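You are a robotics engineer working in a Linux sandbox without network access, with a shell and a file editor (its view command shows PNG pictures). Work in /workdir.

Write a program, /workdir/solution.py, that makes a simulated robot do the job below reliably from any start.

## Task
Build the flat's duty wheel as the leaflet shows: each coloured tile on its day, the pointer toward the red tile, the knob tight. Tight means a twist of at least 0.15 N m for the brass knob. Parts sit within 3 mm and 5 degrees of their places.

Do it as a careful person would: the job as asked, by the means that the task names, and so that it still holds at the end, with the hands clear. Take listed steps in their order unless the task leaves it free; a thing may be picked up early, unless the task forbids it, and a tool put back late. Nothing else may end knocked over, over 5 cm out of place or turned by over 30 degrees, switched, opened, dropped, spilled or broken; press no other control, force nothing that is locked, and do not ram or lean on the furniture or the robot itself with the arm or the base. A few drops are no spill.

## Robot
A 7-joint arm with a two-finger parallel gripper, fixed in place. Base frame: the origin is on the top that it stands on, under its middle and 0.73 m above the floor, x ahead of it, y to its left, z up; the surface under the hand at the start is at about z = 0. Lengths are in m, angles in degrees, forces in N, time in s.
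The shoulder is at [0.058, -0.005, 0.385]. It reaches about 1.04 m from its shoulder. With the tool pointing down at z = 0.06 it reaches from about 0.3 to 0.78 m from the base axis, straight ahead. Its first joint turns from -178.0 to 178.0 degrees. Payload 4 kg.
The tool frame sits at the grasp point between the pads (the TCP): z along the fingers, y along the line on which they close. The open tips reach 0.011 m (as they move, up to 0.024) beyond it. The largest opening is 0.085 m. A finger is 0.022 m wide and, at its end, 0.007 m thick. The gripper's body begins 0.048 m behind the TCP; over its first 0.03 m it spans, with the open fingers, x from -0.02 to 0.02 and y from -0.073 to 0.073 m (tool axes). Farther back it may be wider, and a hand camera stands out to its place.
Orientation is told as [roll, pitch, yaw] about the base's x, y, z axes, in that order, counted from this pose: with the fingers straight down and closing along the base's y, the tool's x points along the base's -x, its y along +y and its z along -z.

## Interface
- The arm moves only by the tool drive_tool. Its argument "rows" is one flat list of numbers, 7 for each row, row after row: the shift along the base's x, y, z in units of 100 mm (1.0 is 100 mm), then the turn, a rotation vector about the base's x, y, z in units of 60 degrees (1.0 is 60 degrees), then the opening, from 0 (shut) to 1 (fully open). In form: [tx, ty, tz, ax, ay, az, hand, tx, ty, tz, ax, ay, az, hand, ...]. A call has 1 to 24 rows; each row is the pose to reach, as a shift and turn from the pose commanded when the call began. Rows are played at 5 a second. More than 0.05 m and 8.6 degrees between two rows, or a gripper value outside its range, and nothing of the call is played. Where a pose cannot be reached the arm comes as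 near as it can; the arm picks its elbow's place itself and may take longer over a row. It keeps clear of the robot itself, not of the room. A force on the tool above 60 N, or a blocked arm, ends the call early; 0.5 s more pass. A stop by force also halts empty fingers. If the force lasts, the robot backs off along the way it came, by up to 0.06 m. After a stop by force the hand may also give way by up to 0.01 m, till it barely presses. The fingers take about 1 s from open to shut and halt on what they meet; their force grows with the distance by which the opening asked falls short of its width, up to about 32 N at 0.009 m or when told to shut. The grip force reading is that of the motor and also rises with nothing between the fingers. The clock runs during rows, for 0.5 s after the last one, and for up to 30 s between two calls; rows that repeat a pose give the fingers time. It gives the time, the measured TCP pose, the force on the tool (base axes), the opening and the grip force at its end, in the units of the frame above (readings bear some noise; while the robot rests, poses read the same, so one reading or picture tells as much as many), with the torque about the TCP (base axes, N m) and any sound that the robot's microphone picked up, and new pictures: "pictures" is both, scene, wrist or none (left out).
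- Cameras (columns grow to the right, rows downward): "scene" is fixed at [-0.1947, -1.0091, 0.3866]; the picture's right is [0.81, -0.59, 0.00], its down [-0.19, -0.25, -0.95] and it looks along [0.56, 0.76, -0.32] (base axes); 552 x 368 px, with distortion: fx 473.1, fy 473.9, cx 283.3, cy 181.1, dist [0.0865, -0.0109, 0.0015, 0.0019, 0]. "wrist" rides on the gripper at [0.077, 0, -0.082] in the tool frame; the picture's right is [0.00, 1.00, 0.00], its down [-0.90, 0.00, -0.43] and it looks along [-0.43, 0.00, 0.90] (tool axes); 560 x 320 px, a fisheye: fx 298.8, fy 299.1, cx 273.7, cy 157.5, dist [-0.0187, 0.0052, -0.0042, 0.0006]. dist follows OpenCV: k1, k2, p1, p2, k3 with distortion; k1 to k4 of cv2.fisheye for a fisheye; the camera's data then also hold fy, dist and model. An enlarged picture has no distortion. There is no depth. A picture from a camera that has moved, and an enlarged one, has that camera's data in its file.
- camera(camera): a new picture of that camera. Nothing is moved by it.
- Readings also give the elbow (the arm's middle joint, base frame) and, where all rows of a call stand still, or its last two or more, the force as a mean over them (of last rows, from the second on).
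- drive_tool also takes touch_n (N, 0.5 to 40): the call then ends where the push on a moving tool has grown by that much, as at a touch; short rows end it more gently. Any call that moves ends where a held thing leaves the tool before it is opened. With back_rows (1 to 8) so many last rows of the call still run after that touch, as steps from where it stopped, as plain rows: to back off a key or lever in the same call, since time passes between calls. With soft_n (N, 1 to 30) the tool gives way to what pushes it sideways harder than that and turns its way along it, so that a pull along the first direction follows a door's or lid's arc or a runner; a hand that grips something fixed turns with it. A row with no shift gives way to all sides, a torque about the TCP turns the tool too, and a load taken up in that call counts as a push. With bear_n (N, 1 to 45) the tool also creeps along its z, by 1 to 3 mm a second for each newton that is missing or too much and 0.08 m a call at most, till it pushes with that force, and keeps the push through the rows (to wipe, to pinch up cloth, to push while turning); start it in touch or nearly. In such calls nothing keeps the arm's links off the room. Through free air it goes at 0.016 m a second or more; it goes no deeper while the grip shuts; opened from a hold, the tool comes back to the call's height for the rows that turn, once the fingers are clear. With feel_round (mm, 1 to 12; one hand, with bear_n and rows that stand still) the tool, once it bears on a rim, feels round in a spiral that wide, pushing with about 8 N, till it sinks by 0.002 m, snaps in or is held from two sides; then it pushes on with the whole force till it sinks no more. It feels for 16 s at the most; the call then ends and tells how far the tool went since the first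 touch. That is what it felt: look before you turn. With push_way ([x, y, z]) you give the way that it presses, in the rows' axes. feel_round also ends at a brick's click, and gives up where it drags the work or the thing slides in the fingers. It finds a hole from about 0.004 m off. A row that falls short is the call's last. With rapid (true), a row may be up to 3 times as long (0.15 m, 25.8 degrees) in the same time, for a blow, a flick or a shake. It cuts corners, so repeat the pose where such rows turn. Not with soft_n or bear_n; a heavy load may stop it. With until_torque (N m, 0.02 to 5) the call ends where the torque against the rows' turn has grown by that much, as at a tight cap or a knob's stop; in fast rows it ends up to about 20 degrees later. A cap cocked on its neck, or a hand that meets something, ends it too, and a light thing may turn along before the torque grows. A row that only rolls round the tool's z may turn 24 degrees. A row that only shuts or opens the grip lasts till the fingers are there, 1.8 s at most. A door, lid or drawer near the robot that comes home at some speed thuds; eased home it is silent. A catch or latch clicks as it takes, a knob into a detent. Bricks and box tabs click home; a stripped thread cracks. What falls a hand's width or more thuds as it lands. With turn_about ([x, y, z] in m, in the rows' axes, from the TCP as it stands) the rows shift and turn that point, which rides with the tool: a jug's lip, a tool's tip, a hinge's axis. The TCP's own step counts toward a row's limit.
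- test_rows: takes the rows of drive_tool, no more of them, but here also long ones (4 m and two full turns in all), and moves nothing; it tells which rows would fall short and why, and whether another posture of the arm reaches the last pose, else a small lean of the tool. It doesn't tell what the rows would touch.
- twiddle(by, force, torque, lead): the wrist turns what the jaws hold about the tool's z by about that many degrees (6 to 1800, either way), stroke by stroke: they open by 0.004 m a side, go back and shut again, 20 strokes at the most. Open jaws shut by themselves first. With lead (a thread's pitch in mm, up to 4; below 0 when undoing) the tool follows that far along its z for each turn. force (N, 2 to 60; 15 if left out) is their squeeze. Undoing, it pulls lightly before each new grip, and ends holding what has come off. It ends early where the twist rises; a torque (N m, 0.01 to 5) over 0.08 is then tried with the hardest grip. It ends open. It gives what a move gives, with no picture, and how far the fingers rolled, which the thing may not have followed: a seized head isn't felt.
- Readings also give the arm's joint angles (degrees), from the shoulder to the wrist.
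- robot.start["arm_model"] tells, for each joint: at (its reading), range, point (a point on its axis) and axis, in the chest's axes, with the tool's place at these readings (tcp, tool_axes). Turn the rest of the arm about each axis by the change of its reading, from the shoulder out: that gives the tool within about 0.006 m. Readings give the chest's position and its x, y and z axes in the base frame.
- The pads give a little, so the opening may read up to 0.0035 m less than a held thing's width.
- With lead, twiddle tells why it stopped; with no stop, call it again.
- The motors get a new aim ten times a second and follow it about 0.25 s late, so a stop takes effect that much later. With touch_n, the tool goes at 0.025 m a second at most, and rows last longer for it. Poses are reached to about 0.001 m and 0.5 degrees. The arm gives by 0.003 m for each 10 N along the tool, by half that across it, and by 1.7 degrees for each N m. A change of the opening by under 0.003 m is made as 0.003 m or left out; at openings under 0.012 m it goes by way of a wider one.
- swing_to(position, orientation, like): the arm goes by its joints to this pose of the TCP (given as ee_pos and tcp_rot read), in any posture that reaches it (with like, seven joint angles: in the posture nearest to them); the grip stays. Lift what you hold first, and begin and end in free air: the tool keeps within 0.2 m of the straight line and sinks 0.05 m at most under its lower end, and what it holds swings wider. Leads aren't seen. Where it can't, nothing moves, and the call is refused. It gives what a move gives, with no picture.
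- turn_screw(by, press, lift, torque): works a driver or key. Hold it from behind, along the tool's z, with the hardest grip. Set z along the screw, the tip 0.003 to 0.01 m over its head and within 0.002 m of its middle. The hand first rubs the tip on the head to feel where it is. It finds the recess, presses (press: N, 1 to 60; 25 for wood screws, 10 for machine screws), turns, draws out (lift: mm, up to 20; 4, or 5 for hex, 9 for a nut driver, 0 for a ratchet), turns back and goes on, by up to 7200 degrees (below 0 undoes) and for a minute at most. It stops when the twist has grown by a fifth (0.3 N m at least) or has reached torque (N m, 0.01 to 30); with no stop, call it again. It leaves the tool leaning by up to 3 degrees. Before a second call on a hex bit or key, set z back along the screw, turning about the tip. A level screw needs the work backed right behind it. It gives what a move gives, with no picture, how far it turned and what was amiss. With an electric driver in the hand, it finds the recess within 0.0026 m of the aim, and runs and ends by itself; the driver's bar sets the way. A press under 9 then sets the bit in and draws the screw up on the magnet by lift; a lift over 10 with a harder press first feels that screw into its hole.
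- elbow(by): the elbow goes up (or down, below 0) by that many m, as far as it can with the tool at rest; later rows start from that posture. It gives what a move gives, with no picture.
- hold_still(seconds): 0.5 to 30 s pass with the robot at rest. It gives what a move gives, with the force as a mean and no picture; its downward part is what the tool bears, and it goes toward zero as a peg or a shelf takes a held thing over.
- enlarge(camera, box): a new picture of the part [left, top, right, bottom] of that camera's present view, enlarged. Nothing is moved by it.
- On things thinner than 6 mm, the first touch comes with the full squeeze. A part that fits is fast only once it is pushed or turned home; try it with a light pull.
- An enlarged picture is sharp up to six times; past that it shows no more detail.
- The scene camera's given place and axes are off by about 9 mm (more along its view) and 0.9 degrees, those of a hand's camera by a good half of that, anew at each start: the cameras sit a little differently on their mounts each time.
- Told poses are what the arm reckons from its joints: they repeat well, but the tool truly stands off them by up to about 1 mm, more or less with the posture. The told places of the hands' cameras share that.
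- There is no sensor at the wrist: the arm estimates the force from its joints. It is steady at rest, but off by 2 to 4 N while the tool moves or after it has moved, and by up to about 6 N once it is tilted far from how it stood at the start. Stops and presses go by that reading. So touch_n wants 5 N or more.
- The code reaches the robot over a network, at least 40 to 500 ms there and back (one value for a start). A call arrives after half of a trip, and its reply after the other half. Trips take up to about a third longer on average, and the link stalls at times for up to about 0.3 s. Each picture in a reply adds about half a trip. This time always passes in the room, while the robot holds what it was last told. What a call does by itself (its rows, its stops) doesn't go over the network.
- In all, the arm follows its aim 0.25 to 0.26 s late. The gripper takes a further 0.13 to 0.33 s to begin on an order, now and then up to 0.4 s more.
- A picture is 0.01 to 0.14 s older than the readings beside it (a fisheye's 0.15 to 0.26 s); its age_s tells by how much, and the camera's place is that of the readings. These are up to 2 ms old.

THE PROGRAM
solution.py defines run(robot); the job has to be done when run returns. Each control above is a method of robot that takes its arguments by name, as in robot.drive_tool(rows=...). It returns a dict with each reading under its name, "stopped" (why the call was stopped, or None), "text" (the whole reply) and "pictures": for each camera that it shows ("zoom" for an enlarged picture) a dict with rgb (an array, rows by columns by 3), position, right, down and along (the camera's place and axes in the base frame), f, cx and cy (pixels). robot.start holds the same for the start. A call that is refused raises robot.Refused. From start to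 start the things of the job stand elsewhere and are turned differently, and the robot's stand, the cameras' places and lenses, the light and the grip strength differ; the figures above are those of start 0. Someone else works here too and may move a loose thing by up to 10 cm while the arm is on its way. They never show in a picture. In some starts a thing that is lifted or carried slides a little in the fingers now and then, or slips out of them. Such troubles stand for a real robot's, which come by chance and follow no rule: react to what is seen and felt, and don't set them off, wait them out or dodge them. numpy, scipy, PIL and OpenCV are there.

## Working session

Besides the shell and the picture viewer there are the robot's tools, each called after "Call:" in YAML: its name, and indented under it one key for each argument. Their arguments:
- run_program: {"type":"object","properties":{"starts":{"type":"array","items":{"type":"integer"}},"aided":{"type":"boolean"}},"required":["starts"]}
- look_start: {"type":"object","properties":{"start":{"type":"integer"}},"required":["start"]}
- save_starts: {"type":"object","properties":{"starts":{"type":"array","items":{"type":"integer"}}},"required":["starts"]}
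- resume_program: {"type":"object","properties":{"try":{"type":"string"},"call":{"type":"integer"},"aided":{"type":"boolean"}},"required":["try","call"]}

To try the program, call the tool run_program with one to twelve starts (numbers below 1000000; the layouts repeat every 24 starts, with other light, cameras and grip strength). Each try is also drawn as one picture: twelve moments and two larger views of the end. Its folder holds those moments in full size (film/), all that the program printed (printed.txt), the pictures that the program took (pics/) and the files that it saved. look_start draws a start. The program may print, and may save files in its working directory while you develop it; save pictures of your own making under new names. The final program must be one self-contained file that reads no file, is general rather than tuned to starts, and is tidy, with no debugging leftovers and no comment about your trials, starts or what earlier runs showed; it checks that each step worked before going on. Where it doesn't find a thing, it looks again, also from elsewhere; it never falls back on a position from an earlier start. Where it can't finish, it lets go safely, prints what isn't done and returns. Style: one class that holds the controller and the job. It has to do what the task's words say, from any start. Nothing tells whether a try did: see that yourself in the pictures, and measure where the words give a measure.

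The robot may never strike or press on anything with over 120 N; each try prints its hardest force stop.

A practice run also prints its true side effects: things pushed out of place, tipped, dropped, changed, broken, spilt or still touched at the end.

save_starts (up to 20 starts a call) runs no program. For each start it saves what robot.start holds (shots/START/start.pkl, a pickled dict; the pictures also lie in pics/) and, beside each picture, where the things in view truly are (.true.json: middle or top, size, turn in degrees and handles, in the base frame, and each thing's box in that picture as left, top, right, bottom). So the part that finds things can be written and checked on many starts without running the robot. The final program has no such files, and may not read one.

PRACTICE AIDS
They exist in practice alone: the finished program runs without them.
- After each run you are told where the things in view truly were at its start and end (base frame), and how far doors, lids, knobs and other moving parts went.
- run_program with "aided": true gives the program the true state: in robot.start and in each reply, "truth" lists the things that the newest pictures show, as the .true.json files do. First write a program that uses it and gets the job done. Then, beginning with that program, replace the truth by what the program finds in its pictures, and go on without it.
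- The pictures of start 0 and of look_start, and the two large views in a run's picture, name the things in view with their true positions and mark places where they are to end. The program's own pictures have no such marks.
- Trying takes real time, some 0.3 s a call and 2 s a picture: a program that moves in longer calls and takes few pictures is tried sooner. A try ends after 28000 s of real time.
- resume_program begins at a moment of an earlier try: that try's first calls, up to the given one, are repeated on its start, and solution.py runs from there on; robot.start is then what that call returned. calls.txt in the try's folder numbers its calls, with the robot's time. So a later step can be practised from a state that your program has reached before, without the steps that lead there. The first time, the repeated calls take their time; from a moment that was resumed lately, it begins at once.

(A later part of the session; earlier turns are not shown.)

```bash
cd /workdir; cat > tab.py <<'E'
import json,pickle,collections
T=collections.defaultdict(dict)
for i in range(24):
    for c in ('scene','wrist'):
        for t in json.load(open(f'shots/{i}/pics/000_{c}.true.json'))['things']:
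            T[t['name']][i]=t
for n in T:
    print(n)
    for i,t in sorted(T[n].items()):
        print('  ',i,t['centre'],t['size'],t['yaw'],t['tilt'],t['foot_top_z'],{k:v for k,v in t.items() if k not in('name','centre','size','yaw','tilt','foot_top_z','box')} or '')
for i in range(24):
    d=pickle.load(open(f'shots/{i}/start.pkl','rb'))
    print(i,d['ee_pos'],d['tcp_rot'],d['joint angles'],d['chest position'],d['chest axes'][0],d['pictures']['scene']['position'],d['pictures']['scene']['f'],d['pictures']['wrist']['f'],d['pictures']['wrist']['rgb'].shape)
E
python3 tab.py
```

```text
red duty tile
   0 [0.38, -0.525, 0.016] [0.082, 0.052, 0.015] -82.0 0 [0.008, 0.023] 
   1 [0.43, -0.535, 0.016] [0.082, 0.052, 0.015] 144.0 0 [0.008, 0.023] 
   2 [0.398, -0.527, 0.016] [0.082, 0.052, 0.015] -15.0 0 [0.008, 0.023] 
   3 [0.412, -0.539, 0.016] [0.082, 0.052, 0.015] -102.0 0 [0.008, 0.023] 
   4 [0.38, -0.475, 0.016] [0.082, 0.052, 0.015] -82.0 0 [0.008, 0.023] 
   5 [0.38, -0.525, 0.016] [0.082, 0.052, 0.015] -82.0 0 [0.008, 0.023] 
   6 [0.41, -0.491, 0.016] [0.082, 0.052, 0.015] -37.0 0 [0.008, 0.023] 
   7 [0.38, -0.525, 0.016] [0.082, 0.052, 0.015] -82.0 0 [0.008, 0.023] 
   8 [0.411, -0.515, 0.016] [0.082, 0.052, 0.015] 137.0 0 [0.008, 0.023] 
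   9 [0.681, -0.077, 0.016] [0.082, 0.052, 0.015] -79.0 0 [0.008, 0.023] 
   10 [0.366, -0.535, 0.016] [0.082, 0.052, 0.015] 90.0 0 [0.008, 0.023] 
   11 [0.364, -0.526, 0.016] [0.082, 0.052, 0.015] 98.0 0 [0.008, 0.023] 
   12 [0.437, -0.476, 0.016] [0.082, 0.052, 0.015] 167.0 0 [0.008, 0.023] 
   13 [0.418, -0.523, 0.016] [0.082, 0.052, 0.015] 141.0 0 [0.008, 0.023] 
   14 [0.441, -0.53, 0.016] [0.082, 0.052, 0.015] -117.0 0 [0.008, 0.023] 
   15 [0.423, -0.474, 0.016] [0.082, 0.052, 0.015] -43.0 0 [0.008, 0.023] 
   16 [0.415, -0.483, 0.016] [0.082, 0.052, 0.015] 121.0 0 [0.008, 0.023] 
   17 [0.405, -0.524, 0.016] [0.082, 0.052, 0.015] 179.0 0 [0.008, 0.023] 
   18 [0.397, -0.529, 0.016] [0.082, 0.052, 0.015] 109.0 0 [0.008, 0.023] 
   19 [0.411, -0.527, 0.016] [0.082, 0.052, 0.015] -101.0 0 [0.008, 0.023] 
   20 [0.396, -0.466, 0.016] [0.082, 0.052, 0.015] 29.0 0 [0.008, 0.023] 
   21 [0.436, -0.455, 0.016] [0.082, 0.052, 0.015] -78.0 0 [0.008, 0.023] 
   22 [0.422, -0.511, 0.016] [0.082, 0.052, 0.015] 145.0 0 [0.008, 0.023] 
   23 [0.413, -0.493, 0.016] [0.082, 0.052, 0.015] 129.0 0 [0.008, 0.023] 
blue duty tile
   0 [0.285, 0.005, 0.016] [0.082, 0.052, 0.015] -102.0 0 [0.008, 0.023] 
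   1 [0.294, -0.027, 0.016] [0.082, 0.052, 0.015] 17.0 0 [0.008, 0.023] 
   2 [0.285, 0.005, 0.016] [0.082, 0.052, 0.015] -102.0 0 [0.008, 0.023] 
   3 [0.303, 0.053, 0.016] [0.082, 0.052, 0.015] -107.0 0 [0.008, 0.023] 
   4 [0.302, 0.155, 0.014] [0.082, 0.052, 0.015] 168.0 12 [-0.001, 0.028] 
   5 [0.295, 0.091, 0.016] [0.082, 0.052, 0.015] 119.0 0 [0.008, 0.023] 
   6 [0.316, 0.146, 0.016] [0.082, 0.052, 0.015] -172.0 0 [0.008, 0.023] 
   7 [0.306, 0.067, 0.016] [0.082, 0.052, 0.015] -14.0 0 [0.008, 0.023] 
   8 [0.288, -0.016, 0.016] [0.082, 0.052, 0.015] -40.0 0 [0.008, 0.023] 
   9 [0.243, 0.195, 0.016] [0.082, 0.052, 0.015] 148.0 0 [0.008, 0.023] 
   10 [0.307, 0.044, 0.016] [0.082, 0.052, 0.015] 161.0 0 [0.008, 0.023] 
   11 [0.289, 0.104, 0.014] [0.082, 0.052, 0.015] 114.0 12 [-0.004, 0.031] 
   12 [0.375, 0.107, 0.016] [0.082, 0.052, 0.015] -89.0 0 [0.008, 0.023] 
   13 [0.285, 0.005, 0.016] [0.082, 0.052, 0.015] -102.0 0 [0.008, 0.023] 
   14 [0.285, 0.005, 0.016] [0.082, 0.052, 0.015] -102.0 0 [0.008, 0.023] 
   15 [0.314, 0.145, 0.016] [0.082, 0.052, 0.015] -105.0 0 [0.008, 0.023] 
   16 [0.285, 0.055, 0.016] [0.082, 0.052, 0.015] -102.0 0 [0.008, 0.023] 
   17 [0.374, -0.05, 0.016] [0.082, 0.052, 0.015] -175.0 0 [0.008, 0.023] 
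   18 [0.304, -0.017, 0.016] [0.082, 0.052, 0.015] -68.0 0 [0.008, 0.023] 
   19 [0.285, 0.005, 0.016] [0.082, 0.052, 0.015] -102.0 0 [0.008, 0.023] 
   20 [0.29, 0.15, 0.014] [0.082, 0.052, 0.015] 8.0 16 [-0.001, 0.03] 
   21 [0.285, 0.144, 0.016] [0.082, 0.052, 0.015] -155.0 0 [0.008, 0.023] 
   22 [0.307, -0.024, 0.016] [0.082, 0.052, 0.015] 176.0 0 [0.008, 0.023] 
   23 [0.285, 0.022, 0.016] [0.082, 0.052, 0.015] -165.0 0 [0.008, 0.023] 
white duty tile
   0 [0.321, -0.65, 0.016] [0.082, 0.052, 0.015] -12.0 0 [0.008, 0.023] 
   1 [0.325, -0.658, 0.016] [0.082, 0.052, 0.015] 41.0 0 [0.008, 0.023] 
   2 [0.318, -0.637, 0.016] [0.082, 0.052, 0.015] -117.0 0 [0.008, 0.023] 
   3 [0.376, -0.746, 0.016] [0.082, 0.052, 0.015] -27.0 0 [0.008, 0.023] 
   4 [0.362, -0.664, 0.016] [0.082, 0.052, 0.015] -176.0 0 [0.008, 0.023] 
   5 [0.281, -0.654, 0.016] [0.082, 0.052, 0.015] 138.0 0 [0.008, 0.023] 
   6 [0.344, -0.598, 0.016] [0.082, 0.052, 0.015] 72.0 0 [0.008, 0.023] 
   7 [0.446, -0.675, 0.016] [0.082, 0.052, 0.015] -99.0 0 [0.008, 0.023] 
   8 [0.418, -0.627, 0.016] [0.082, 0.052, 0.015] -83.0 0 [0.008, 0.023] 
   9 [0.653, -0.254, 0.016] [0.082, 0.052, 0.015] 151.0 0 [0.008, 0.023] 
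   10 [0.142, -0.685, 0.016] [0.082, 0.052, 0.015] -88.0 0 [0.008, 0.023] 
   11 [0.318, -0.685, 0.016] [0.082, 0.052, 0.015] 10.0 0 [0.008, 0.023] 
   12 [0.333, -0.652, 0.016] [0.082, 0.052, 0.015] 66.0 0 [0.008, 0.023] 
   13 [0.452, -0.622, 0.016] [0.082, 0.052, 0.015] -25.0 0 [0.008, 0.023] 
   14 [0.301, -0.696, 0.016] [0.082, 0.052, 0.015] 82.0 0 [0.008, 0.023] 
   15 [0.331, -0.65, 0.016] [0.082, 0.052, 0.015] 18.0 0 [0.008, 0.023] 
   16 [0.272, -0.566, 0.016] [0.082, 0.052, 0.015] 114.0 0 [0.008, 0.023] 
   17 [0.349, -0.709, 0.016] [0.082, 0.052, 0.015] -76.0 0 [0.008, 0.023] 
   18 [0.273, -0.666, 0.016] [0.082, 0.052, 0.015] 1.0 0 [0.008, 0.023] 
   19 [0.265, -0.662, 0.016] [0.082, 0.052, 0.015] 115.0 0 [0.008, 0.023] 
   20 [0.268, -0.704, 0.014] [0.082, 0.052, 0.015] 68.0 12 [-0.003, 0.031] 
   21 [0.268, -0.595, 0.016] [0.082, 0.052, 0.015] 123.0 0 [0.008, 0.023] 
   22 [0.355, -0.625, 0.016] [0.082, 0.052, 0.015] -130.0 0 [0.008, 0.023] 
   23 [0.276, -0.612, 0.016] [0.082, 0.052, 0.015] -40.0 0 [0.008, 0.023] 
green duty tile
   0 [0.38, -0.125, 0.016] [0.082, 0.052, 0.015] -76.0 0 [0.008, 0.023] 
   1 [0.402, -0.127, 0.016] [0.082, 0.052, 0.015] 180.0 0 [0.008, 0.023] 
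   2 [0.402, -0.137, 0.016] [0.082, 0.052, 0.015] 65.0 0 [0.008, 0.023] 
   3 [0.417, -0.12, 0.016] [0.082, 0.052, 0.015] -94.0 0 [0.008, 0.023] 
   4 [0.4, -0.081, 0.016] [0.082, 0.052, 0.015] -153.0 0 [0.008, 0.023] 
   5 [0.38, -0.125, 0.016] [0.082, 0.052, 0.015] -76.0 0 [0.008, 0.023] 
   6 [0.418, -0.068, 0.016] [0.082, 0.052, 0.015] -144.0 0 [0.008, 0.023] 
   7 [0.449, -0.121, 0.016] [0.082, 0.052, 0.015] 115.0 0 [0.008, 0.023] 
   8 [0.38, -0.125, 0.016] [0.082, 0.052, 0.015] -76.0 0 [0.008, 0.023] 
   9 [0.426, 0.206, 0.016] [0.082, 0.052, 0.015] -134.0 0 [0.008, 0.023] 
   10 [0.424, -0.129, 0.016] [0.082, 0.052, 0.015] -3.0 0 [0.008, 0.023] 
   11 [0.38, -0.125, 0.016] [0.082, 0.052, 0.015] -76.0 0 [0.008, 0.023] 
   12 [0.391, -0.096, 0.016] [0.082, 0.052, 0.015] 84.0 0 [0.008, 0.023] 
   13 [0.431, -0.138, 0.016] [0.082, 0.052, 0.015] 17.0 0 [0.008, 0.023] 
   14 [0.464, -0.144, 0.015] [0.082, 0.052, 0.015] -87.0 16 [-0.001, 0.03] 
   15 [0.414, -0.099, 0.016] [0.082, 0.052, 0.015] 93.0 0 [0.008, 0.023] 
   16 [0.436, -0.059, 0.016] [0.082, 0.052, 0.015] 5.0 0 [0.008, 0.023] 
   17 [0.396, -0.14, 0.016] [0.082, 0.052, 0.015] 42.0 0 [0.008, 0.023] 
   18 [0.38, -0.125, 0.016] [0.082, 0.052, 0.015] -76.0 0 [0.008, 0.023] 
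   19 [0.376, -0.108, 0.016] [0.082, 0.052, 0.015] -70.0 0 [0.008, 0.023] 
   20 [0.446, -0.077, 0.016] [0.082, 0.052, 0.015] 86.0 0 [0.008, 0.023] 
   21 [0.427, -0.087, 0.016] [0.082, 0.052, 0.015] -123.0 0 [0.008, 0.023] 
   22 [0.46, -0.132, 0.016] [0.082, 0.052, 0.015] 90.0 0 [0.008, 0.023] 
   23 [0.427, -0.07, 0.016] [0.082, 0.052, 0.015] 155.0 0 [0.008, 0.023] 
orange duty tile
   0 [0.433, 0.019, 0.016] [0.082, 0.052, 0.015] 123.0 0 [0.008, 0.023] 
   1 [0.407, 0.028, 0.016] [0.082, 0.052, 0.015] -87.0 0 [0.008, 0.023] 
   2 [0.415, 0.026, 0.016] [0.082, 0.052, 0.015] 154.0 0 [0.008, 0.023] 
   3 [0.457, 0.029, 0.016] [0.082, 0.052, 0.015] 19.0 0 [0.008, 0.023] 
   4 [0.475, 0.062, 0.014] [0.082, 0.052, 0.015] -19.0 8 [0.0, 0.027] 
   5 [0.476, 0.015, 0.013] [0.082, 0.052, 0.015] -48.0 8 [-0.001, 0.027] 
   6 [0.385, 0.039, 0.016] [0.082, 0.052, 0.015] -133.0 0 [0.008, 0.023] 
   7 [0.434, 0.077, 0.016] [0.082, 0.052, 0.015] 149.0 0 [0.008, 0.023] 
   8 [0.423, 0.059, 0.016] [0.082, 0.052, 0.015] -27.0 0 [0.008, 0.023] 
   9 [0.291, 0.322, 0.016] [0.082, 0.052, 0.015] 37.0 0 [0.008, 0.023] 
   10 [0.407, 0.074, 0.016] [0.082, 0.052, 0.015] -91.0 0 [0.008, 0.023] 
   11 [0.455, 0.04, 0.016] [0.082, 0.052, 0.015] -161.0 0 [0.008, 0.023] 
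   12 [0.452, 0.087, 0.016] [0.082, 0.052, 0.015] -96.0 0 [0.008, 0.023] 
   13 [0.472, 0.041, 0.013] [0.082, 0.052, 0.015] 147.0 11 [-0.003, 0.03] 
   14 [0.373, 0.047, 0.016] [0.082, 0.052, 0.015] 89.0 0 [0.008, 0.023] 
   15 [0.451, 0.045, 0.016] [0.082, 0.052, 0.015] -176.0 0 [0.008, 0.023] 
   16 [0.401, 0.029, 0.016] [0.082, 0.052, 0.015] 22.0 0 [0.008, 0.023] 
   17 [0.399, 0.048, 0.016] [0.082, 0.052, 0.015] -177.0 0 [0.008, 0.023] 
   18 [0.42, 0.033, 0.016] [0.082, 0.052, 0.015] 40.0 0 [0.008, 0.023] 
   19 [0.417, 0.078, 0.016] [0.082, 0.052, 0.015] -44.0 0 [0.008, 0.023] 
   20 [0.437, 0.131, 0.016] [0.082, 0.052, 0.015] 22.0 0 [0.008, 0.023] 
   21 [0.435, 0.076, 0.016] [0.082, 0.052, 0.015] -144.0 0 [0.008, 0.023] 
   22 [0.379, 0.056, 0.016] [0.082, 0.052, 0.015] 164.0 0 [0.008, 0.023] 
   23 [0.424, 0.055, 0.016] [0.082, 0.052, 0.015] -65.0 0 [0.008, 0.023] 
purple duty tile
   0 [0.285, -0.525, 0.016] [0.082, 0.052, 0.015] -99.0 0 [0.008, 0.023] 
   1 [0.285, -0.525, 0.016] [0.082, 0.052, 0.015] -99.0 0 [0.008, 0.023] 
   2 [0.285, -0.525, 0.016] [0.082, 0.052, 0.015] -99.0 0 [0.008, 0.023] 
   3 [0.285, -0.525, 0.016] [0.082, 0.052, 0.015] -99.0 0 [0.008, 0.023] 
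   4 [0.285, -0.475, 0.016] [0.082, 0.052, 0.015] -99.0 0 [0.008, 0.023] 
   5 [0.285, -0.525, 0.016] [0.082, 0.052, 0.015] -99.0 0 [0.008, 0.023] 
   6 [0.285, -0.475, 0.016] [0.082, 0.052, 0.015] -99.0 0 [0.008, 0.023] 
   7 [0.285, -0.525, 0.016] [0.082, 0.052, 0.015] -99.0 0 [0.008, 0.023] 
   8 [0.285, -0.525, 0.016] [0.082, 0.052, 0.015] -99.0 0 [0.008, 0.023] 
   9 [0.573, -0.17, 0.016] [0.082, 0.052, 0.015] -54.0 0 [0.008, 0.023] 
   10 [0.285, -0.525, 0.016] [0.082, 0.052, 0.015] -99.0 0 [0.008, 0.023] 
   11 [0.285, -0.525, 0.016] [0.082, 0.052, 0.015] -99.0 0 [0.008, 0.023] 
   12 [0.285, -0.475, 0.016] [0.082, 0.052, 0.015] -99.0 0 [0.008, 0.023] 
   13 [0.285, -0.525, 0.016] [0.082, 0.052, 0.015] -99.0 0 [0.008, 0.023] 
   14 [0.285, -0.525, 0.016] [0.082, 0.052, 0.015] -99.0 0 [0.008, 0.023] 
   15 [0.285, -0.475, 0.016] [0.082, 0.052, 0.015] -99.0 0 [0.008, 0.023] 
   16 [0.297, -0.454, 0.016] [0.082, 0.052, 0.015] -151.0 0 [0.008, 0.023] 
   17 [0.285, -0.525, 0.016] [0.082, 0.052, 0.015] -99.0 0 [0.008, 0.023] 
   18 [0.285, -0.525, 0.016] [0.082, 0.052, 0.015] -99.0 0 [0.008, 0.023] 
   19 [0.285, -0.525, 0.016] [0.082, 0.052, 0.015] -99.0 0 [0.008, 0.023] 
   20 [0.285, -0.475, 0.016] [0.082, 0.052, 0.015] -99.0 0 [0.008, 0.023] 
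   21 [0.285, -0.475, 0.016] [0.082, 0.052, 0.015] -99.0 0 [0.008, 0.023] 
   22 [0.307, -0.499, 0.016] [0.082, 0.052, 0.015] -175.0 0 [0.008, 0.023] 
   23 [0.301, -0.473, 0.016] [0.082, 0.052, 0.015] -21.0 0 [0.008, 0.023] 
yellow duty tile
   0 [0.285, -0.125, 0.016] [0.082, 0.052, 0.015] -87.0 0 [0.008, 0.023] 
   1 [0.285, -0.125, 0.016] [0.082, 0.052, 0.015] -87.0 0 [0.008, 0.023] 
   2 [0.285, -0.125, 0.016] [0.082, 0.052, 0.015] -87.0 0 [0.008, 0.023] 
   3 [0.285, -0.125, 0.016] [0.082, 0.052, 0.015] -87.0 0 [0.008, 0.023] 
   4 [0.285, -0.075, 0.016] [0.082, 0.052, 0.015] -87.0 0 [0.008, 0.023] 
   5 [0.285, -0.125, 0.016] [0.082, 0.052, 0.015] -87.0 0 [0.008, 0.023] 
   6 [0.285, -0.075, 0.016] [0.082, 0.052, 0.015] -87.0 0 [0.008, 0.023] 
   7 [0.304, -0.119, 0.016] [0.082, 0.052, 0.015] 23.0 0 [0.008, 0.023] 
   8 [0.285, -0.125, 0.016] [0.082, 0.052, 0.015] -87.0 0 [0.008, 0.023] 
   9 [0.327, 0.137, 0.016] [0.082, 0.052, 0.015] -149.0 0 [0.008, 0.023] 
   10 [0.285, -0.125, 0.016] [0.082, 0.052, 0.015] -87.0 0 [0.008, 0.023] 
   11 [0.286, -0.145, 0.016] [0.082, 0.052, 0.015] -104.0 0 [0.008, 0.023] 
   12 [0.285, -0.075, 0.016] [0.082, 0.052, 0.015] -87.0 0 [0.008, 0.023] 
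   13 [0.289, -0.148, 0.016] [0.082, 0.052, 0.015] 100.0 0 [0.008, 0.023] 
   14 [0.285, -0.125, 0.016] [0.082, 0.052, 0.015] -87.0 0 [0.008, 0.023] 
   15 [0.285, -0.075, 0.016] [0.082, 0.052, 0.015] -87.0 0 [0.008, 0.023] 
   16 [0.285, -0.075, 0.016] [0.082, 0.052, 0.015] -87.0 0 [0.008, 0.023] 
   17 [0.285, -0.125, 0.016] [0.082, 0.052, 0.015] -87.0 0 [0.008, 0.023] 
   18 [0.285, -0.125, 0.016] [0.082, 0.052, 0.015] -87.0 0 [0.008, 0.023] 
   19 [0.285, -0.125, 0.016] [0.082, 0.052, 0.015] -87.0 0 [0.008, 0.023] 
   20 [0.335, -0.082, 0.016] [0.082, 0.052, 0.015] 122.0 0 [0.008, 0.023] 
   21 [0.285, -0.075, 0.016] [0.082, 0.052, 0.015] -87.0 0 [0.008, 0.023] 
   22 [0.285, -0.125, 0.016] [0.082, 0.052, 0.015] -87.0 0 [0.008, 0.023] 
   23 [0.285, -0.075, 0.016] [0.082, 0.052, 0.015] -87.0 0 [0.008, 0.023] 
wooden collar
   0 [0.059, -0.312, 0.009] [0.04, 0.04, 0.018] -150.0 0 [0.0, 0.018] 
   1 [0.185, -0.125, 0.017] [0.04, 0.04, 0.018] -90.0 0 [0.008, 0.026] 
   2 [0.185, -0.125, 0.017] [0.04, 0.04, 0.018] -90.0 0 [0.008, 0.026] 
   3 [0.114, -0.412, 0.013] [0.04, 0.04, 0.018] 85.0 14 [0.0, 0.027] 
   4 [0.12, -0.251, 0.014] [0.04, 0.04, 0.018] -59.0 17 [-0.002, 0.031] 
   5 [0.185, -0.125, 0.017] [0.04, 0.04, 0.018] -90.0 0 [0.008, 0.026] 
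   6 [0.122, -0.305, 0.015] [0.04, 0.04, 0.018] -28.0 18 [-0.002, 0.032] 
   7 [0.126, -0.408, 0.016] [0.04, 0.04, 0.018] 128.0 24 [-0.003, 0.036] 
   8 [0.067, -0.325, 0.009] [0.04, 0.04, 0.018] 113.0 0 [0.0, 0.018] 
   9 [0.368, -0.181, 0.017] [0.04, 0.04, 0.018] 3.0 0 [0.008, 0.026] 
   10 [0.185, -0.125, 0.017] [0.04, 0.04, 0.018] -90.0 0 [0.008, 0.026] 
   11 [0.185, -0.125, 0.017] [0.04, 0.04, 0.018] -90.0 0 [0.008, 0.026] 
   12 [0.185, -0.075, 0.017] [0.04, 0.04, 0.018] -90.0 0 [0.008, 0.026] 
   13 [0.185, -0.125, 0.017] [0.04, 0.04, 0.018] -90.0 0 [0.008, 0.026] 
   14 [0.185, -0.125, 0.017] [0.04, 0.04, 0.018] -90.0 0 [0.008, 0.026] 
   15 [0.132, -0.289, 0.017] [0.04, 0.04, 0.018] 153.0 0 [0.008, 0.026] 
   16 [0.185, -0.075, 0.017] [0.04, 0.04, 0.018] -90.0 0 [0.008, 0.026] 
   17 [0.121, -0.439, 0.014] [0.04, 0.04, 0.018] -22.0 17 [-0.002, 0.031] 
   18 [0.185, -0.125, 0.017] [0.04, 0.04, 0.018] -90.0 0 [0.008, 0.026] 
   19 [0.185, -0.125, 0.017] [0.04, 0.04, 0.018] -90.0 0 [0.008, 0.026] 
   20 [0.092, -0.157, 0.009] [0.04, 0.04, 0.018] -66.0 0 [0.0, 0.018] 
   21 [0.105, -0.358, 0.009] [0.04, 0.04, 0.018] 175.0 0 [0.0, 0.018] 
   22 [0.11, -0.361, 0.009] [0.04, 0.04, 0.018] -1.0 0 [0.0, 0.018] 
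   23 [0.185, -0.075, 0.017] [0.04, 0.04, 0.018] -90.0 0 [0.008, 0.026] 
black pointer
   0 [0.195, -0.642, 0.023] [0.028, 0.082, 0.01] -180.0 0 [0.018, 0.028] 
   1 [0.195, -0.642, 0.023] [0.028, 0.082, 0.01] -180.0 0 [0.018, 0.028] 
   2 [0.195, -0.642, 0.023] [0.028, 0.082, 0.01] -180.0 0 [0.018, 0.028] 
   3 [0.195, -0.642, 0.023] [0.028, 0.082, 0.01] -180.0 0 [0.018, 0.028] 
   4 [0.195, -0.592, 0.023] [0.028, 0.082, 0.01] -180.0 0 [0.018, 0.028] 
   5 [0.195, -0.642, 0.023] [0.028, 0.082, 0.01] -180.0 0 [0.018, 0.028] 
   6 [0.195, -0.592, 0.023] [0.028, 0.082, 0.01] -180.0 0 [0.018, 0.028] 
   7 [0.195, -0.642, 0.023] [0.028, 0.082, 0.01] -180.0 0 [0.018, 0.028] 
   8 [0.195, -0.642, 0.023] [0.028, 0.082, 0.01] -180.0 0 [0.018, 0.028] 
   9 [0.592, -0.316, 0.023] [0.028, 0.082, 0.01] -135.0 0 [0.018, 0.028] 
   10 [0.195, -0.642, 0.023] [0.028, 0.082, 0.01] -180.0 0 [0.018, 0.028] 
   11 [0.195, -0.642, 0.023] [0.028, 0.082, 0.01] -180.0 0 [0.018, 0.028] 
   12 [0.195, -0.592, 0.023] [0.028, 0.082, 0.01] 180.0 0 [0.018, 0.028] 
   13 [0.195, -0.642, 0.023] [0.028, 0.082, 0.01] -180.0 0 [0.018, 0.028] 
   14 [0.195, -0.642, 0.023] [0.028, 0.082, 0.01] -180.0 0 [0.018, 0.028] 
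   15 [0.195, -0.592, 0.023] [0.028, 0.082, 0.01] -180.0 0 [0.018, 0.028] 
   16 [0.195, -0.592, 0.023] [0.028, 0.082, 0.01] -180.0 0 [0.018, 0.028] 
   17 [0.195, -0.642, 0.023] [0.028, 0.082, 0.01] -180.0 0 [0.018, 0.028] 
   18 [0.195, -0.642, 0.023] [0.028, 0.082, 0.01] -180.0 0 [0.018, 0.028] 
   19 [0.195, -0.642, 0.023] [0.028, 0.082, 0.01] -180.0 0 [0.018, 0.028] 
   20 [0.195, -0.592, 0.023] [0.028, 0.082, 0.01] -180.0 0 [0.018, 0.028] 
   21 [0.195, -0.592, 0.023] [0.028, 0.082, 0.01] -180.0 0 [0.018, 0.028] 
   22 [0.195, -0.642, 0.023] [0.028, 0.082, 0.01] -180.0 0 [0.018, 0.028] 
   23 [0.195, -0.592, 0.023] [0.028, 0.082, 0.01] -180.0 0 [0.018, 0.028] 
brass knob
   0 [0.185, -0.015, 0.021] [0.032, 0.032, 0.026] -90.0 0 [0.008, 0.034] 
   1 [0.185, -0.015, 0.021] [0.032, 0.032, 0.026] -90.0 0 [0.008, 0.034] 
   2 [0.185, -0.015, 0.021] [0.032, 0.032, 0.026] -90.0 0 [0.008, 0.034] 
   3 [0.185, -0.015, 0.021] [0.032, 0.032, 0.026] -90.0 0 [0.008, 0.034] 
   4 [0.185, 0.035, 0.021] [0.032, 0.032, 0.026] -90.0 0 [0.008, 0.034] 
   5 [0.185, -0.015, 0.021] [0.032, 0.032, 0.026] -90.0 0 [0.008, 0.034] 
   6 [0.185, 0.035, 0.021] [0.032, 0.032, 0.026] -90.0 0 [0.008, 0.034] 
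   7 [0.185, -0.015, 0.021] [0.032, 0.032, 0.026] -90.0 0 [0.008, 0.034] 
   8 [0.185, -0.015, 0.021] [0.032, 0.032, 0.026] -90.0 0 [0.008, 0.034] 
   9 [0.141, 0.12, 0.021] [0.032, 0.032, 0.026] -45.0 0 [0.008, 0.034] 
   10 [0.185, -0.015, 0.021] [0.032, 0.032, 0.026] -90.0 0 [0.008, 0.034] 
   11 [0.185, -0.015, 0.021] [0.032, 0.032, 0.026] -90.0 0 [0.008, 0.034] 
   12 [0.185, 0.035, 0.021] [0.032, 0.032, 0.026] -90.0 0 [0.008, 0.034] 
   13 [0.185, -0.015, 0.021] [0.032, 0.032, 0.026] -90.0 0 [0.008, 0.034] 
   14 [0.185, -0.015, 0.021] [0.032, 0.032, 0.026] -90.0 0 [0.008, 0.034] 
   15 [0.185, 0.035, 0.021] [0.032, 0.032, 0.026] -90.0 0 [0.008, 0.034] 
   16 [0.185, 0.035, 0.021] [0.032, 0.032, 0.026] -90.0 0 [0.008, 0.034] 
   17 [0.185, -0.015, 0.021] [0.032, 0.032, 0.026] -90.0 0 [0.008, 0.034] 
   18 [0.185, -0.015, 0.021] [0.032, 0.032, 0.026] -90.0 0 [0.008, 0.034] 
   19 [0.185, -0.015, 0.021] [0.032, 0.032, 0.026] -90.0 0 [0.008, 0.034] 
   20 [0.185, 0.035, 0.021] [0.032, 0.032, 0.026] -90.0 0 [0.008, 0.034] 
   21 [0.185, 0.035, 0.021] [0.032, 0.032, 0.026] -90.0 0 [0.008, 0.034] 
   22 [0.185, -0.015, 0.021] [0.032, 0.032, 0.026] -90.0 0 [0.008, 0.034] 
   23 [0.185, 0.035, 0.021] [0.032, 0.032, 0.026] -90.0 0 [0.008, 0.034] 
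duty wheel leaflet
   0 [0.604, -0.382, 0.133] [0.42, 0.193, 0.265] -82.0 0 [0.0, 0.265] 
   3 [0.624, -0.357, 0.133] [0.42, 0.193, 0.265] -76.0 0 [0.0, 0.265] 
   4 [0.597, -0.247, 0.133] [0.42, 0.193, 0.265] -93.0 0 [0.0, 0.265] 
   5 [0.628, -0.317, 0.133] [0.42, 0.193, 0.265] -76.0 0 [0.0, 0.265] 
   6 [0.633, -0.346, 0.133] [0.42, 0.193, 0.265] -77.0 0 [0.0, 0.265] 
   10 [0.617, -0.391, 0.133] [0.42, 0.193, 0.265] -82.0 0 [0.0, 0.265] 
   11 [0.613, -0.306, 0.133] [0.42, 0.193, 0.265] -93.0 0 [0.0, 0.265] 
   12 [0.635, -0.218, 0.133] [0.42, 0.193, 0.265] -96.0 0 [0.0, 0.265] 
   14 [0.63, -0.261, 0.133] [0.42, 0.193, 0.265] -82.0 0 [0.0, 0.265] 
   15 [0.632, -0.271, 0.133] [0.42, 0.193, 0.265] -77.0 0 [0.0, 0.265] 
   16 [0.619, -0.205, 0.133] [0.42, 0.193, 0.265] -94.0 0 [0.0, 0.265] 
   17 [0.624, -0.277, 0.133] [0.42, 0.193, 0.265] -77.0 0 [0.0, 0.265] 
   18 [0.635, -0.299, 0.133] [0.42, 0.193, 0.265] -105.0 0 [0.0, 0.265] 
   22 [0.616, -0.443, 0.133] [0.42, 0.193, 0.265] -89.0 0 [0.0, 0.265] 
   23 [0.628, -0.224, 0.133] [0.42, 0.193, 0.265] -85.0 0 [0.0, 0.265] 
duty wheel base
   0 [0.309, -0.325, 0.037] [0.24, 0.267, 0.057] -90.0 0 [0.008, 0.065] 
   2 [0.309, -0.325, 0.037] [0.24, 0.267, 0.057] -90.0 0 [0.008, 0.065] 
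   3 [0.309, -0.325, 0.037] [0.24, 0.267, 0.057] -90.0 0 [0.008, 0.065] 
   4 [0.309, -0.275, 0.037] [0.24, 0.267, 0.057] -90.0 0 [0.008, 0.065] 
   5 [0.309, -0.325, 0.037] [0.24, 0.267, 0.057] -90.0 0 [0.008, 0.065] 
   6 [0.309, -0.275, 0.037] [0.24, 0.267, 0.057] -90.0 0 [0.008, 0.065] 
   7 [0.309, -0.325, 0.037] [0.24, 0.267, 0.057] -90.0 0 [0.008, 0.065] 
   8 [0.309, -0.325, 0.037] [0.24, 0.267, 0.057] -90.0 0 [0.008, 0.065] 
   10 [0.309, -0.325, 0.037] [0.24, 0.267, 0.057] -90.0 0 [0.008, 0.065] 
   11 [0.309, -0.325, 0.037] [0.24, 0.267, 0.057] -90.0 0 [0.008, 0.065] 
   12 [0.309, -0.275, 0.037] [0.24, 0.267, 0.057] -90.0 0 [0.008, 0.065] 
   13 [0.309, -0.325, 0.037] [0.24, 0.267, 0.057] -90.0 0 [0.008, 0.065] 
   14 [0.309, -0.325, 0.037] [0.24, 0.267, 0.057] -90.0 0 [0.008, 0.065] 
   15 [0.309, -0.275, 0.037] [0.24, 0.267, 0.057] -90.0 0 [0.008, 0.065] 
   16 [0.309, -0.275, 0.037] [0.24, 0.267, 0.057] -90.0 0 [0.008, 0.065] 
   17 [0.309, -0.325, 0.037] [0.24, 0.267, 0.057] -90.0 0 [0.008, 0.065] 
   18 [0.309, -0.325, 0.037] [0.24, 0.267, 0.057] -90.0 0 [0.008, 0.065] 
   19 [0.309, -0.325, 0.037] [0.24, 0.267, 0.057] -90.0 0 [0.008, 0.065] 
   20 [0.309, -0.275, 0.037] [0.24, 0.267, 0.057] -90.0 0 [0.008, 0.065] 
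   21 [0.309, -0.275, 0.037] [0.24, 0.267, 0.057] -90.0 0 [0.008, 0.065] 
   22 [0.309, -0.325, 0.037] [0.24, 0.267, 0.057] -90.0 0 [0.008, 0.065] 
   23 [0.309, -0.275, 0.037] [0.24, 0.267, 0.057] -90.0 0 [0.008, 0.065] 
grey craft mat
   0 [0.295, -0.325, 0.009] [0.84, 0.33, 0.018] -90.0 0 [0.0, 0.018] 
   2 [0.295, -0.325, 0.009] [0.84, 0.33, 0.018] -90.0 0 [0.0, 0.018] 
   3 [0.295, -0.325, 0.009] [0.84, 0.33, 0.018] -90.0 0 [0.0, 0.018] 
   4 [0.295, -0.275, 0.009] [0.84, 0.33, 0.018] -90.0 0 [0.0, 0.018] 
   5 [0.295, -0.325, 0.009] [0.84, 0.33, 0.018] -90.0 0 [0.0, 0.018] 
   6 [0.295, -0.275, 0.009] [0.84, 0.33, 0.018] -90.0 0 [0.0, 0.018] 
   7 [0.295, -0.325, 0.009] [0.84, 0.33, 0.018] -90.0 0 [0.0, 0.018] 
   8 [0.295, -0.325, 0.009] [0.84, 0.33, 0.018] -90.0 0 [0.0, 0.018] 
   10 [0.295, -0.325, 0.009] [0.84, 0.33, 0.018] -90.0 0 [0.0, 0.018] 
   11 [0.295, -0.325, 0.009] [0.84, 0.33, 0.018] -90.0 0 [0.0, 0.018] 
   12 [0.295, -0.275, 0.009] [0.84, 0.33, 0.018] -90.0 0 [0.0, 0.018] 
   13 [0.295, -0.325, 0.009] [0.84, 0.33, 0.018] -90.0 0 [0.0, 0.018] 
   14 [0.295, -0.325, 0.009] [0.84, 0.33, 0.018] -90.0 0 [0.0, 0.018] 
   15 [0.295, -0.275, 0.009] [0.84, 0.33, 0.018] -90.0 0 [0.0, 0.018] 
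   16 [0.295, -0.275, 0.009] [0.84, 0.33, 0.018] -90.0 0 [0.0, 0.018] 
   17 [0.295, -0.325, 0.009] [0.84, 0.33, 0.018] -90.0 0 [0.0, 0.018] 
   18 [0.295, -0.325, 0.009] [0.84, 0.33, 0.018] -90.0 0 [0.0, 0.018] 
   19 [0.295, -0.325, 0.009] [0.84, 0.33, 0.018] -90.0 0 [0.0, 0.018] 
   20 [0.295, -0.275, 0.009] [0.84, 0.33, 0.018] -90.0 0 [0.0, 0.018] 
   21 [0.295, -0.275, 0.009] [0.84, 0.33, 0.018] -90.0 0 [0.0, 0.018] 
   22 [0.295, -0.325, 0.009] [0.84, 0.33, 0.018] -90.0 0 [0.0, 0.018] 
   23 [0.295, -0.275, 0.009] [0.84, 0.33, 0.018] -90.0 0 [0.0, 0.018] 
0 [0.4531, -0.2684, 0.3584] [0.0, 0.0, 0.1] [-22.3, 25.2, 18.6, 83.8, -8.2, 72.2, -138.2] [-0.0001, -0.0001, 0.3848] [1.0, 0.0004, 0.0] [-0.1947 -1.0091  0.3866] 473.1 298.8 (320, 560, 3)
1 [-0.0328, -0.4497, 0.3001] [0.0, 0.0, 0.1] [-99.3, 26.0, 3.8, 93.2, -1.9, 60.8, -76.4] [0.0, 0.0, 0.3847] [1.0, 0.0004, 0.0] [-0.0499 -1.121   0.3571] 482.1 298.8 (320, 560, 3)
2 [0.1954, -0.3799, 0.3397] [0.0, 0.0, 0.0] [-67.0, 16.6, 4.7, 99.5, -1.5, 63.9, -107.9] [0.0001, -0.0001, 0.3847] [1.0, 0.0004, 0.0] [-0.038  -1.0811  0.3526] 449.9 298.8 (320, 560, 3)
3 [0.4623, -0.286, 0.3585] [0.0, -0.1, 0.1] [-21.7, 27.8, 22.2, 80.3, -10.6, 73.9, -135.4] [0.0, 0.0001, 0.385] [1.0, 0.0004, 0.0] [-0.1545 -1.4414  0.6661] 497.4 298.8 (320, 560, 3)
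4 [0.4251, -0.2647, 0.2956] [-0.1, 0.0, 0.1] [-22.9, 25.7, 19.0, 95.8, -9.4, 60.0, -135.0] [-0.0001, -0.0, 0.3849] [1.0, 0.0, 0.0] [ 0.0325 -1.0902  0.4947] 454.5 298.8 (320, 560, 3)
5 [0.3595, -0.3099, 0.3523] [0.0, 0.0, 0.0] [-43.5, 19.4, 3.6, 93.0, -1.3, 67.7, -132.6] [0.0001, -0.0001, 0.385] [1.0, 0.0, 0.0] [ 0.209  -1.1765  0.4977] 451.0 298.8 (320, 560, 3)
6 [0.3811, -0.3875, 0.3014] [0.0, 0.0, 0.0] [-48.5, 31.2, 3.3, 83.9, -1.9, 64.9, -127.9] [-0.0001, 0.0002, 0.3849] [1.0, 0.0, 0.0] [ 0.1069 -1.0543  0.5253] 425.6 298.8 (320, 560, 3)
7 [0.1346, -0.4376, 0.2495] [0.0, 0.0, -0.2] [-77.9, 28.1, 3.8, 100.6, -2.3, 51.3, -97.5] [0.0001, 0.0001, 0.3847] [1.0, 0.0, 0.0] [-0.0469 -1.1201  0.4582] 470.7 298.8 (320, 560, 3)
8 [0.0277, -0.4588, 0.3048] [0.0, 0.0, 0.0] [-92.1, 25.8, 3.1, 92.6, -1.5, 61.7, -84.4] [-0.0, -0.0, 0.3849] [1.0, 0.0004, 0.0] [-0.2974 -1.3752  0.3742] 497.4 298.8 (320, 560, 3)
9 [0.3524, -0.3802, 0.3498] [0.0, 0.0, 0.1] [-50.0, 25.7, 3.9, 83.7, -1.8, 70.7, -125.8] [-0.0002, -0.0, 0.3847] [1.0, 0.0, 0.0] [ 0.7631 -0.7888  0.43  ] 444.1 298.8 (320, 560, 3)
10 [0.2411, -0.487, 0.2906] [0.0, -0.1, 0.0] [-65.1, 33.9, 7.9, 81.4, -4.9, 65.0, -106.2] [0.0, 0.0001, 0.3846] [1.0, 0.0004, 0.0] [-0.0189 -1.2016  0.4638] 497.4 298.8 (320, 560, 3)
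11 [0.2454, -0.3391, 0.2612] [0.0, 0.0, 0.0] [-56.3, 20.8, 6.9, 110.5, -3.2, 48.8, -115.1] [-0.0001, 0.0002, 0.3848] [1.0, 0.0004, 0.0] [-0.1897 -1.0371  0.3959] 497.4 298.8 (320, 560, 3)
12 [0.4253, -0.2533, 0.2639] [0.0, 0.0, 0.0] [-21.5, 27.5, 19.3, 99.8, -10.8, 54.5, -134.9] [-0.0, 0.0001, 0.3847] [1.0, 0.0, 0.0] [0.2134 0.5816 0.4553] 423.5 298.8 (320, 560, 3)
13 [0.1007, -0.4458, 0.3405] [-0.1, 0.0, 0.0] [-80.2, 22.1, 6.9, 91.4, -2.8, 66.6, -92.4] [0.0001, 0.0001, 0.385] [1.0, 0.0004, 0.0] [-0.0458 -1.453   0.4858] 497.4 298.8 (320, 560, 3)
14 [0.5044, -0.2022, 0.3582] [0.0, 0.0, 0.0] [-1.9, 29.0, 36.7, 81.8, -17.5, 75.0, -140.3] [-0.0, -0.0001, 0.3848] [1.0, 0.0004, 0.0] [-0.1923 -1.0384  0.4822] 468.5 298.8 (320, 560, 3)
15 [0.5233, -0.0401, 0.2932] [0.0, 0.0, 0.0] [28.5, 34.5, 53.6, 93.9, -29.7, 67.0, -147.8] [0.0001, -0.0002, 0.385] [1.0, 0.0004, 0.0] [ 0.0111 -1.079   0.5415] 445.0 298.8 (320, 560, 3)
16 [0.5409, -0.0476, 0.285] [-0.1, 0.1, 0.1] [21.8, 34.7, 44.5, 90.7, -25.9, 65.5, -151.4] [0.0, 0.0001, 0.3847] [1.0, 0.0004, 0.0] [0.0673 0.5025 0.4716] 422.7 298.8 (320, 560, 3)
17 [0.492, -0.1971, 0.331] [0.0, 0.0, 0.0] [-0.5, 28.8, 37.7, 87.8, -18.3, 69.6, -138.8] [0.0, 0.0001, 0.3847] [1.0, 0.0004, 0.0] [ 0.1495 -1.2104  0.3963] 456.2 298.8 (320, 560, 3)
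18 [0.5299, -0.0899, 0.2626] [0.0, 0.0, 0.0] [18.3, 36.7, 47.2, 93.9, -29.6, 62.6, -142.8] [-0.0001, 0.0, 0.3849] [1.0, 0.0004, 0.0] [0.2562 0.5007 0.5295] 417.1 298.8 (320, 560, 3)
19 [0.1648, -0.4057, 0.2878] [0.1, 0.0, 0.0] [-75.0, 22.2, 1.0, 102.0, -0.5, 55.8, -103.8] [-0.0001, 0.0, 0.3849] [1.0, 0.0004, 0.0] [-0.0043 -1.0913  0.4996] 437.3 298.8 (320, 560, 3)
20 [0.2488, -0.4494, 0.3277] [0.1, 0.1, 0.2] [-65.5, 27.9, 2.9, 84.5, -1.5, 67.8, -111.1] [0.0, -0.0, 0.3848] [1.0, 0.0004, 0.0] [-0.3049 -1.3154  0.6997] 497.4 298.8 (320, 560, 3)
21 [0.2465, -0.4842, 0.2705] [0.0, 0.0, -0.2] [-67.3, 35.0, 3.0, 83.3, -1.9, 61.7, -109.5] [-0.0001, -0.0002, 0.3847] [1.0, 0.0, 0.0] [-0.1023 -1.3586  0.5562] 497.4 298.8 (320, 560, 3)
22 [0.3266, -0.4064, 0.3122] [0.0, 0.0, 0.0] [-54.9, 28.4, 3.2, 86.6, -1.7, 65.0, -121.6] [0.0, -0.0001, 0.3847] [1.0, 0.0004, 0.0] [ 0.0457 -1.059   0.5296] 412.5 298.8 (320, 560, 3)
23 [0.526, -0.1379, 0.29] [0.0, -0.1, 0.1] [10.2, 34.3, 43.3, 89.9, -25.0, 65.9, -141.5] [-0.0001, 0.0, 0.3849] [1.0, 0.0004, 0.0] [ 0.1074 -1.0963  0.4588] 442.1 298.8 (320, 560, 3)
```

```bash
cd /workdir; python3 -c "
from PIL import Image
W=Image.new('RGB',(552*3,368*4))
for i in range(12):
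    W.paste(Image.open(f'shots/{i+12}/pics/000_scene.png'),((i%3)*552,(i//3)*368))
W.save('m_scene.png')
"
cat > solution.py <<'E'
import numpy as np, pickle
def run(robot):
    s=robot.start
    print(s.get('truth'))
    r=robot.enlarge(camera='scene',box=[305,60,550,250])
    print(r['text'], {k:v for k,v in r['pictures']['zoom'].items() if k!='rgb'}, r['pictures']['zoom']['rgb'].shape)
    for b in ([325,60,440,140],[430,60,550,150],[315,110,430,180],[420,120,540,190],[305,150,420,220],[400,165,520,245],[210,180,350,260],[325,280,400,340],[140,170,180,200],[135,240,180,275]):
        r=robot.enlarge(camera='scene',box=b)
    r=robot.enlarge(camera='wrist',box=[60,90,380,320])
    print(r['text'], {k:v for k,v in r['pictures']['zoom'].items() if k!='rgb'}, r['pictures']['zoom']['rgb'].shape)
    for b in ([180,100,280,170],[90,115,160,175],[265,95,340,160],[270,150,350,215],[205,155,275,220],[135,160,210,220],[65,165,145,225],[200,210,285,300],[280,205,370,300]):
        r=robot.enlarge(camera='wrist',box=b)
        print(r['text'], {k:v for k,v in r['pictures']['zoom'].items() if k!='rgb'}, r['pictures']['zoom']['rgb'].shape)
E
```

```text
(no output)
```

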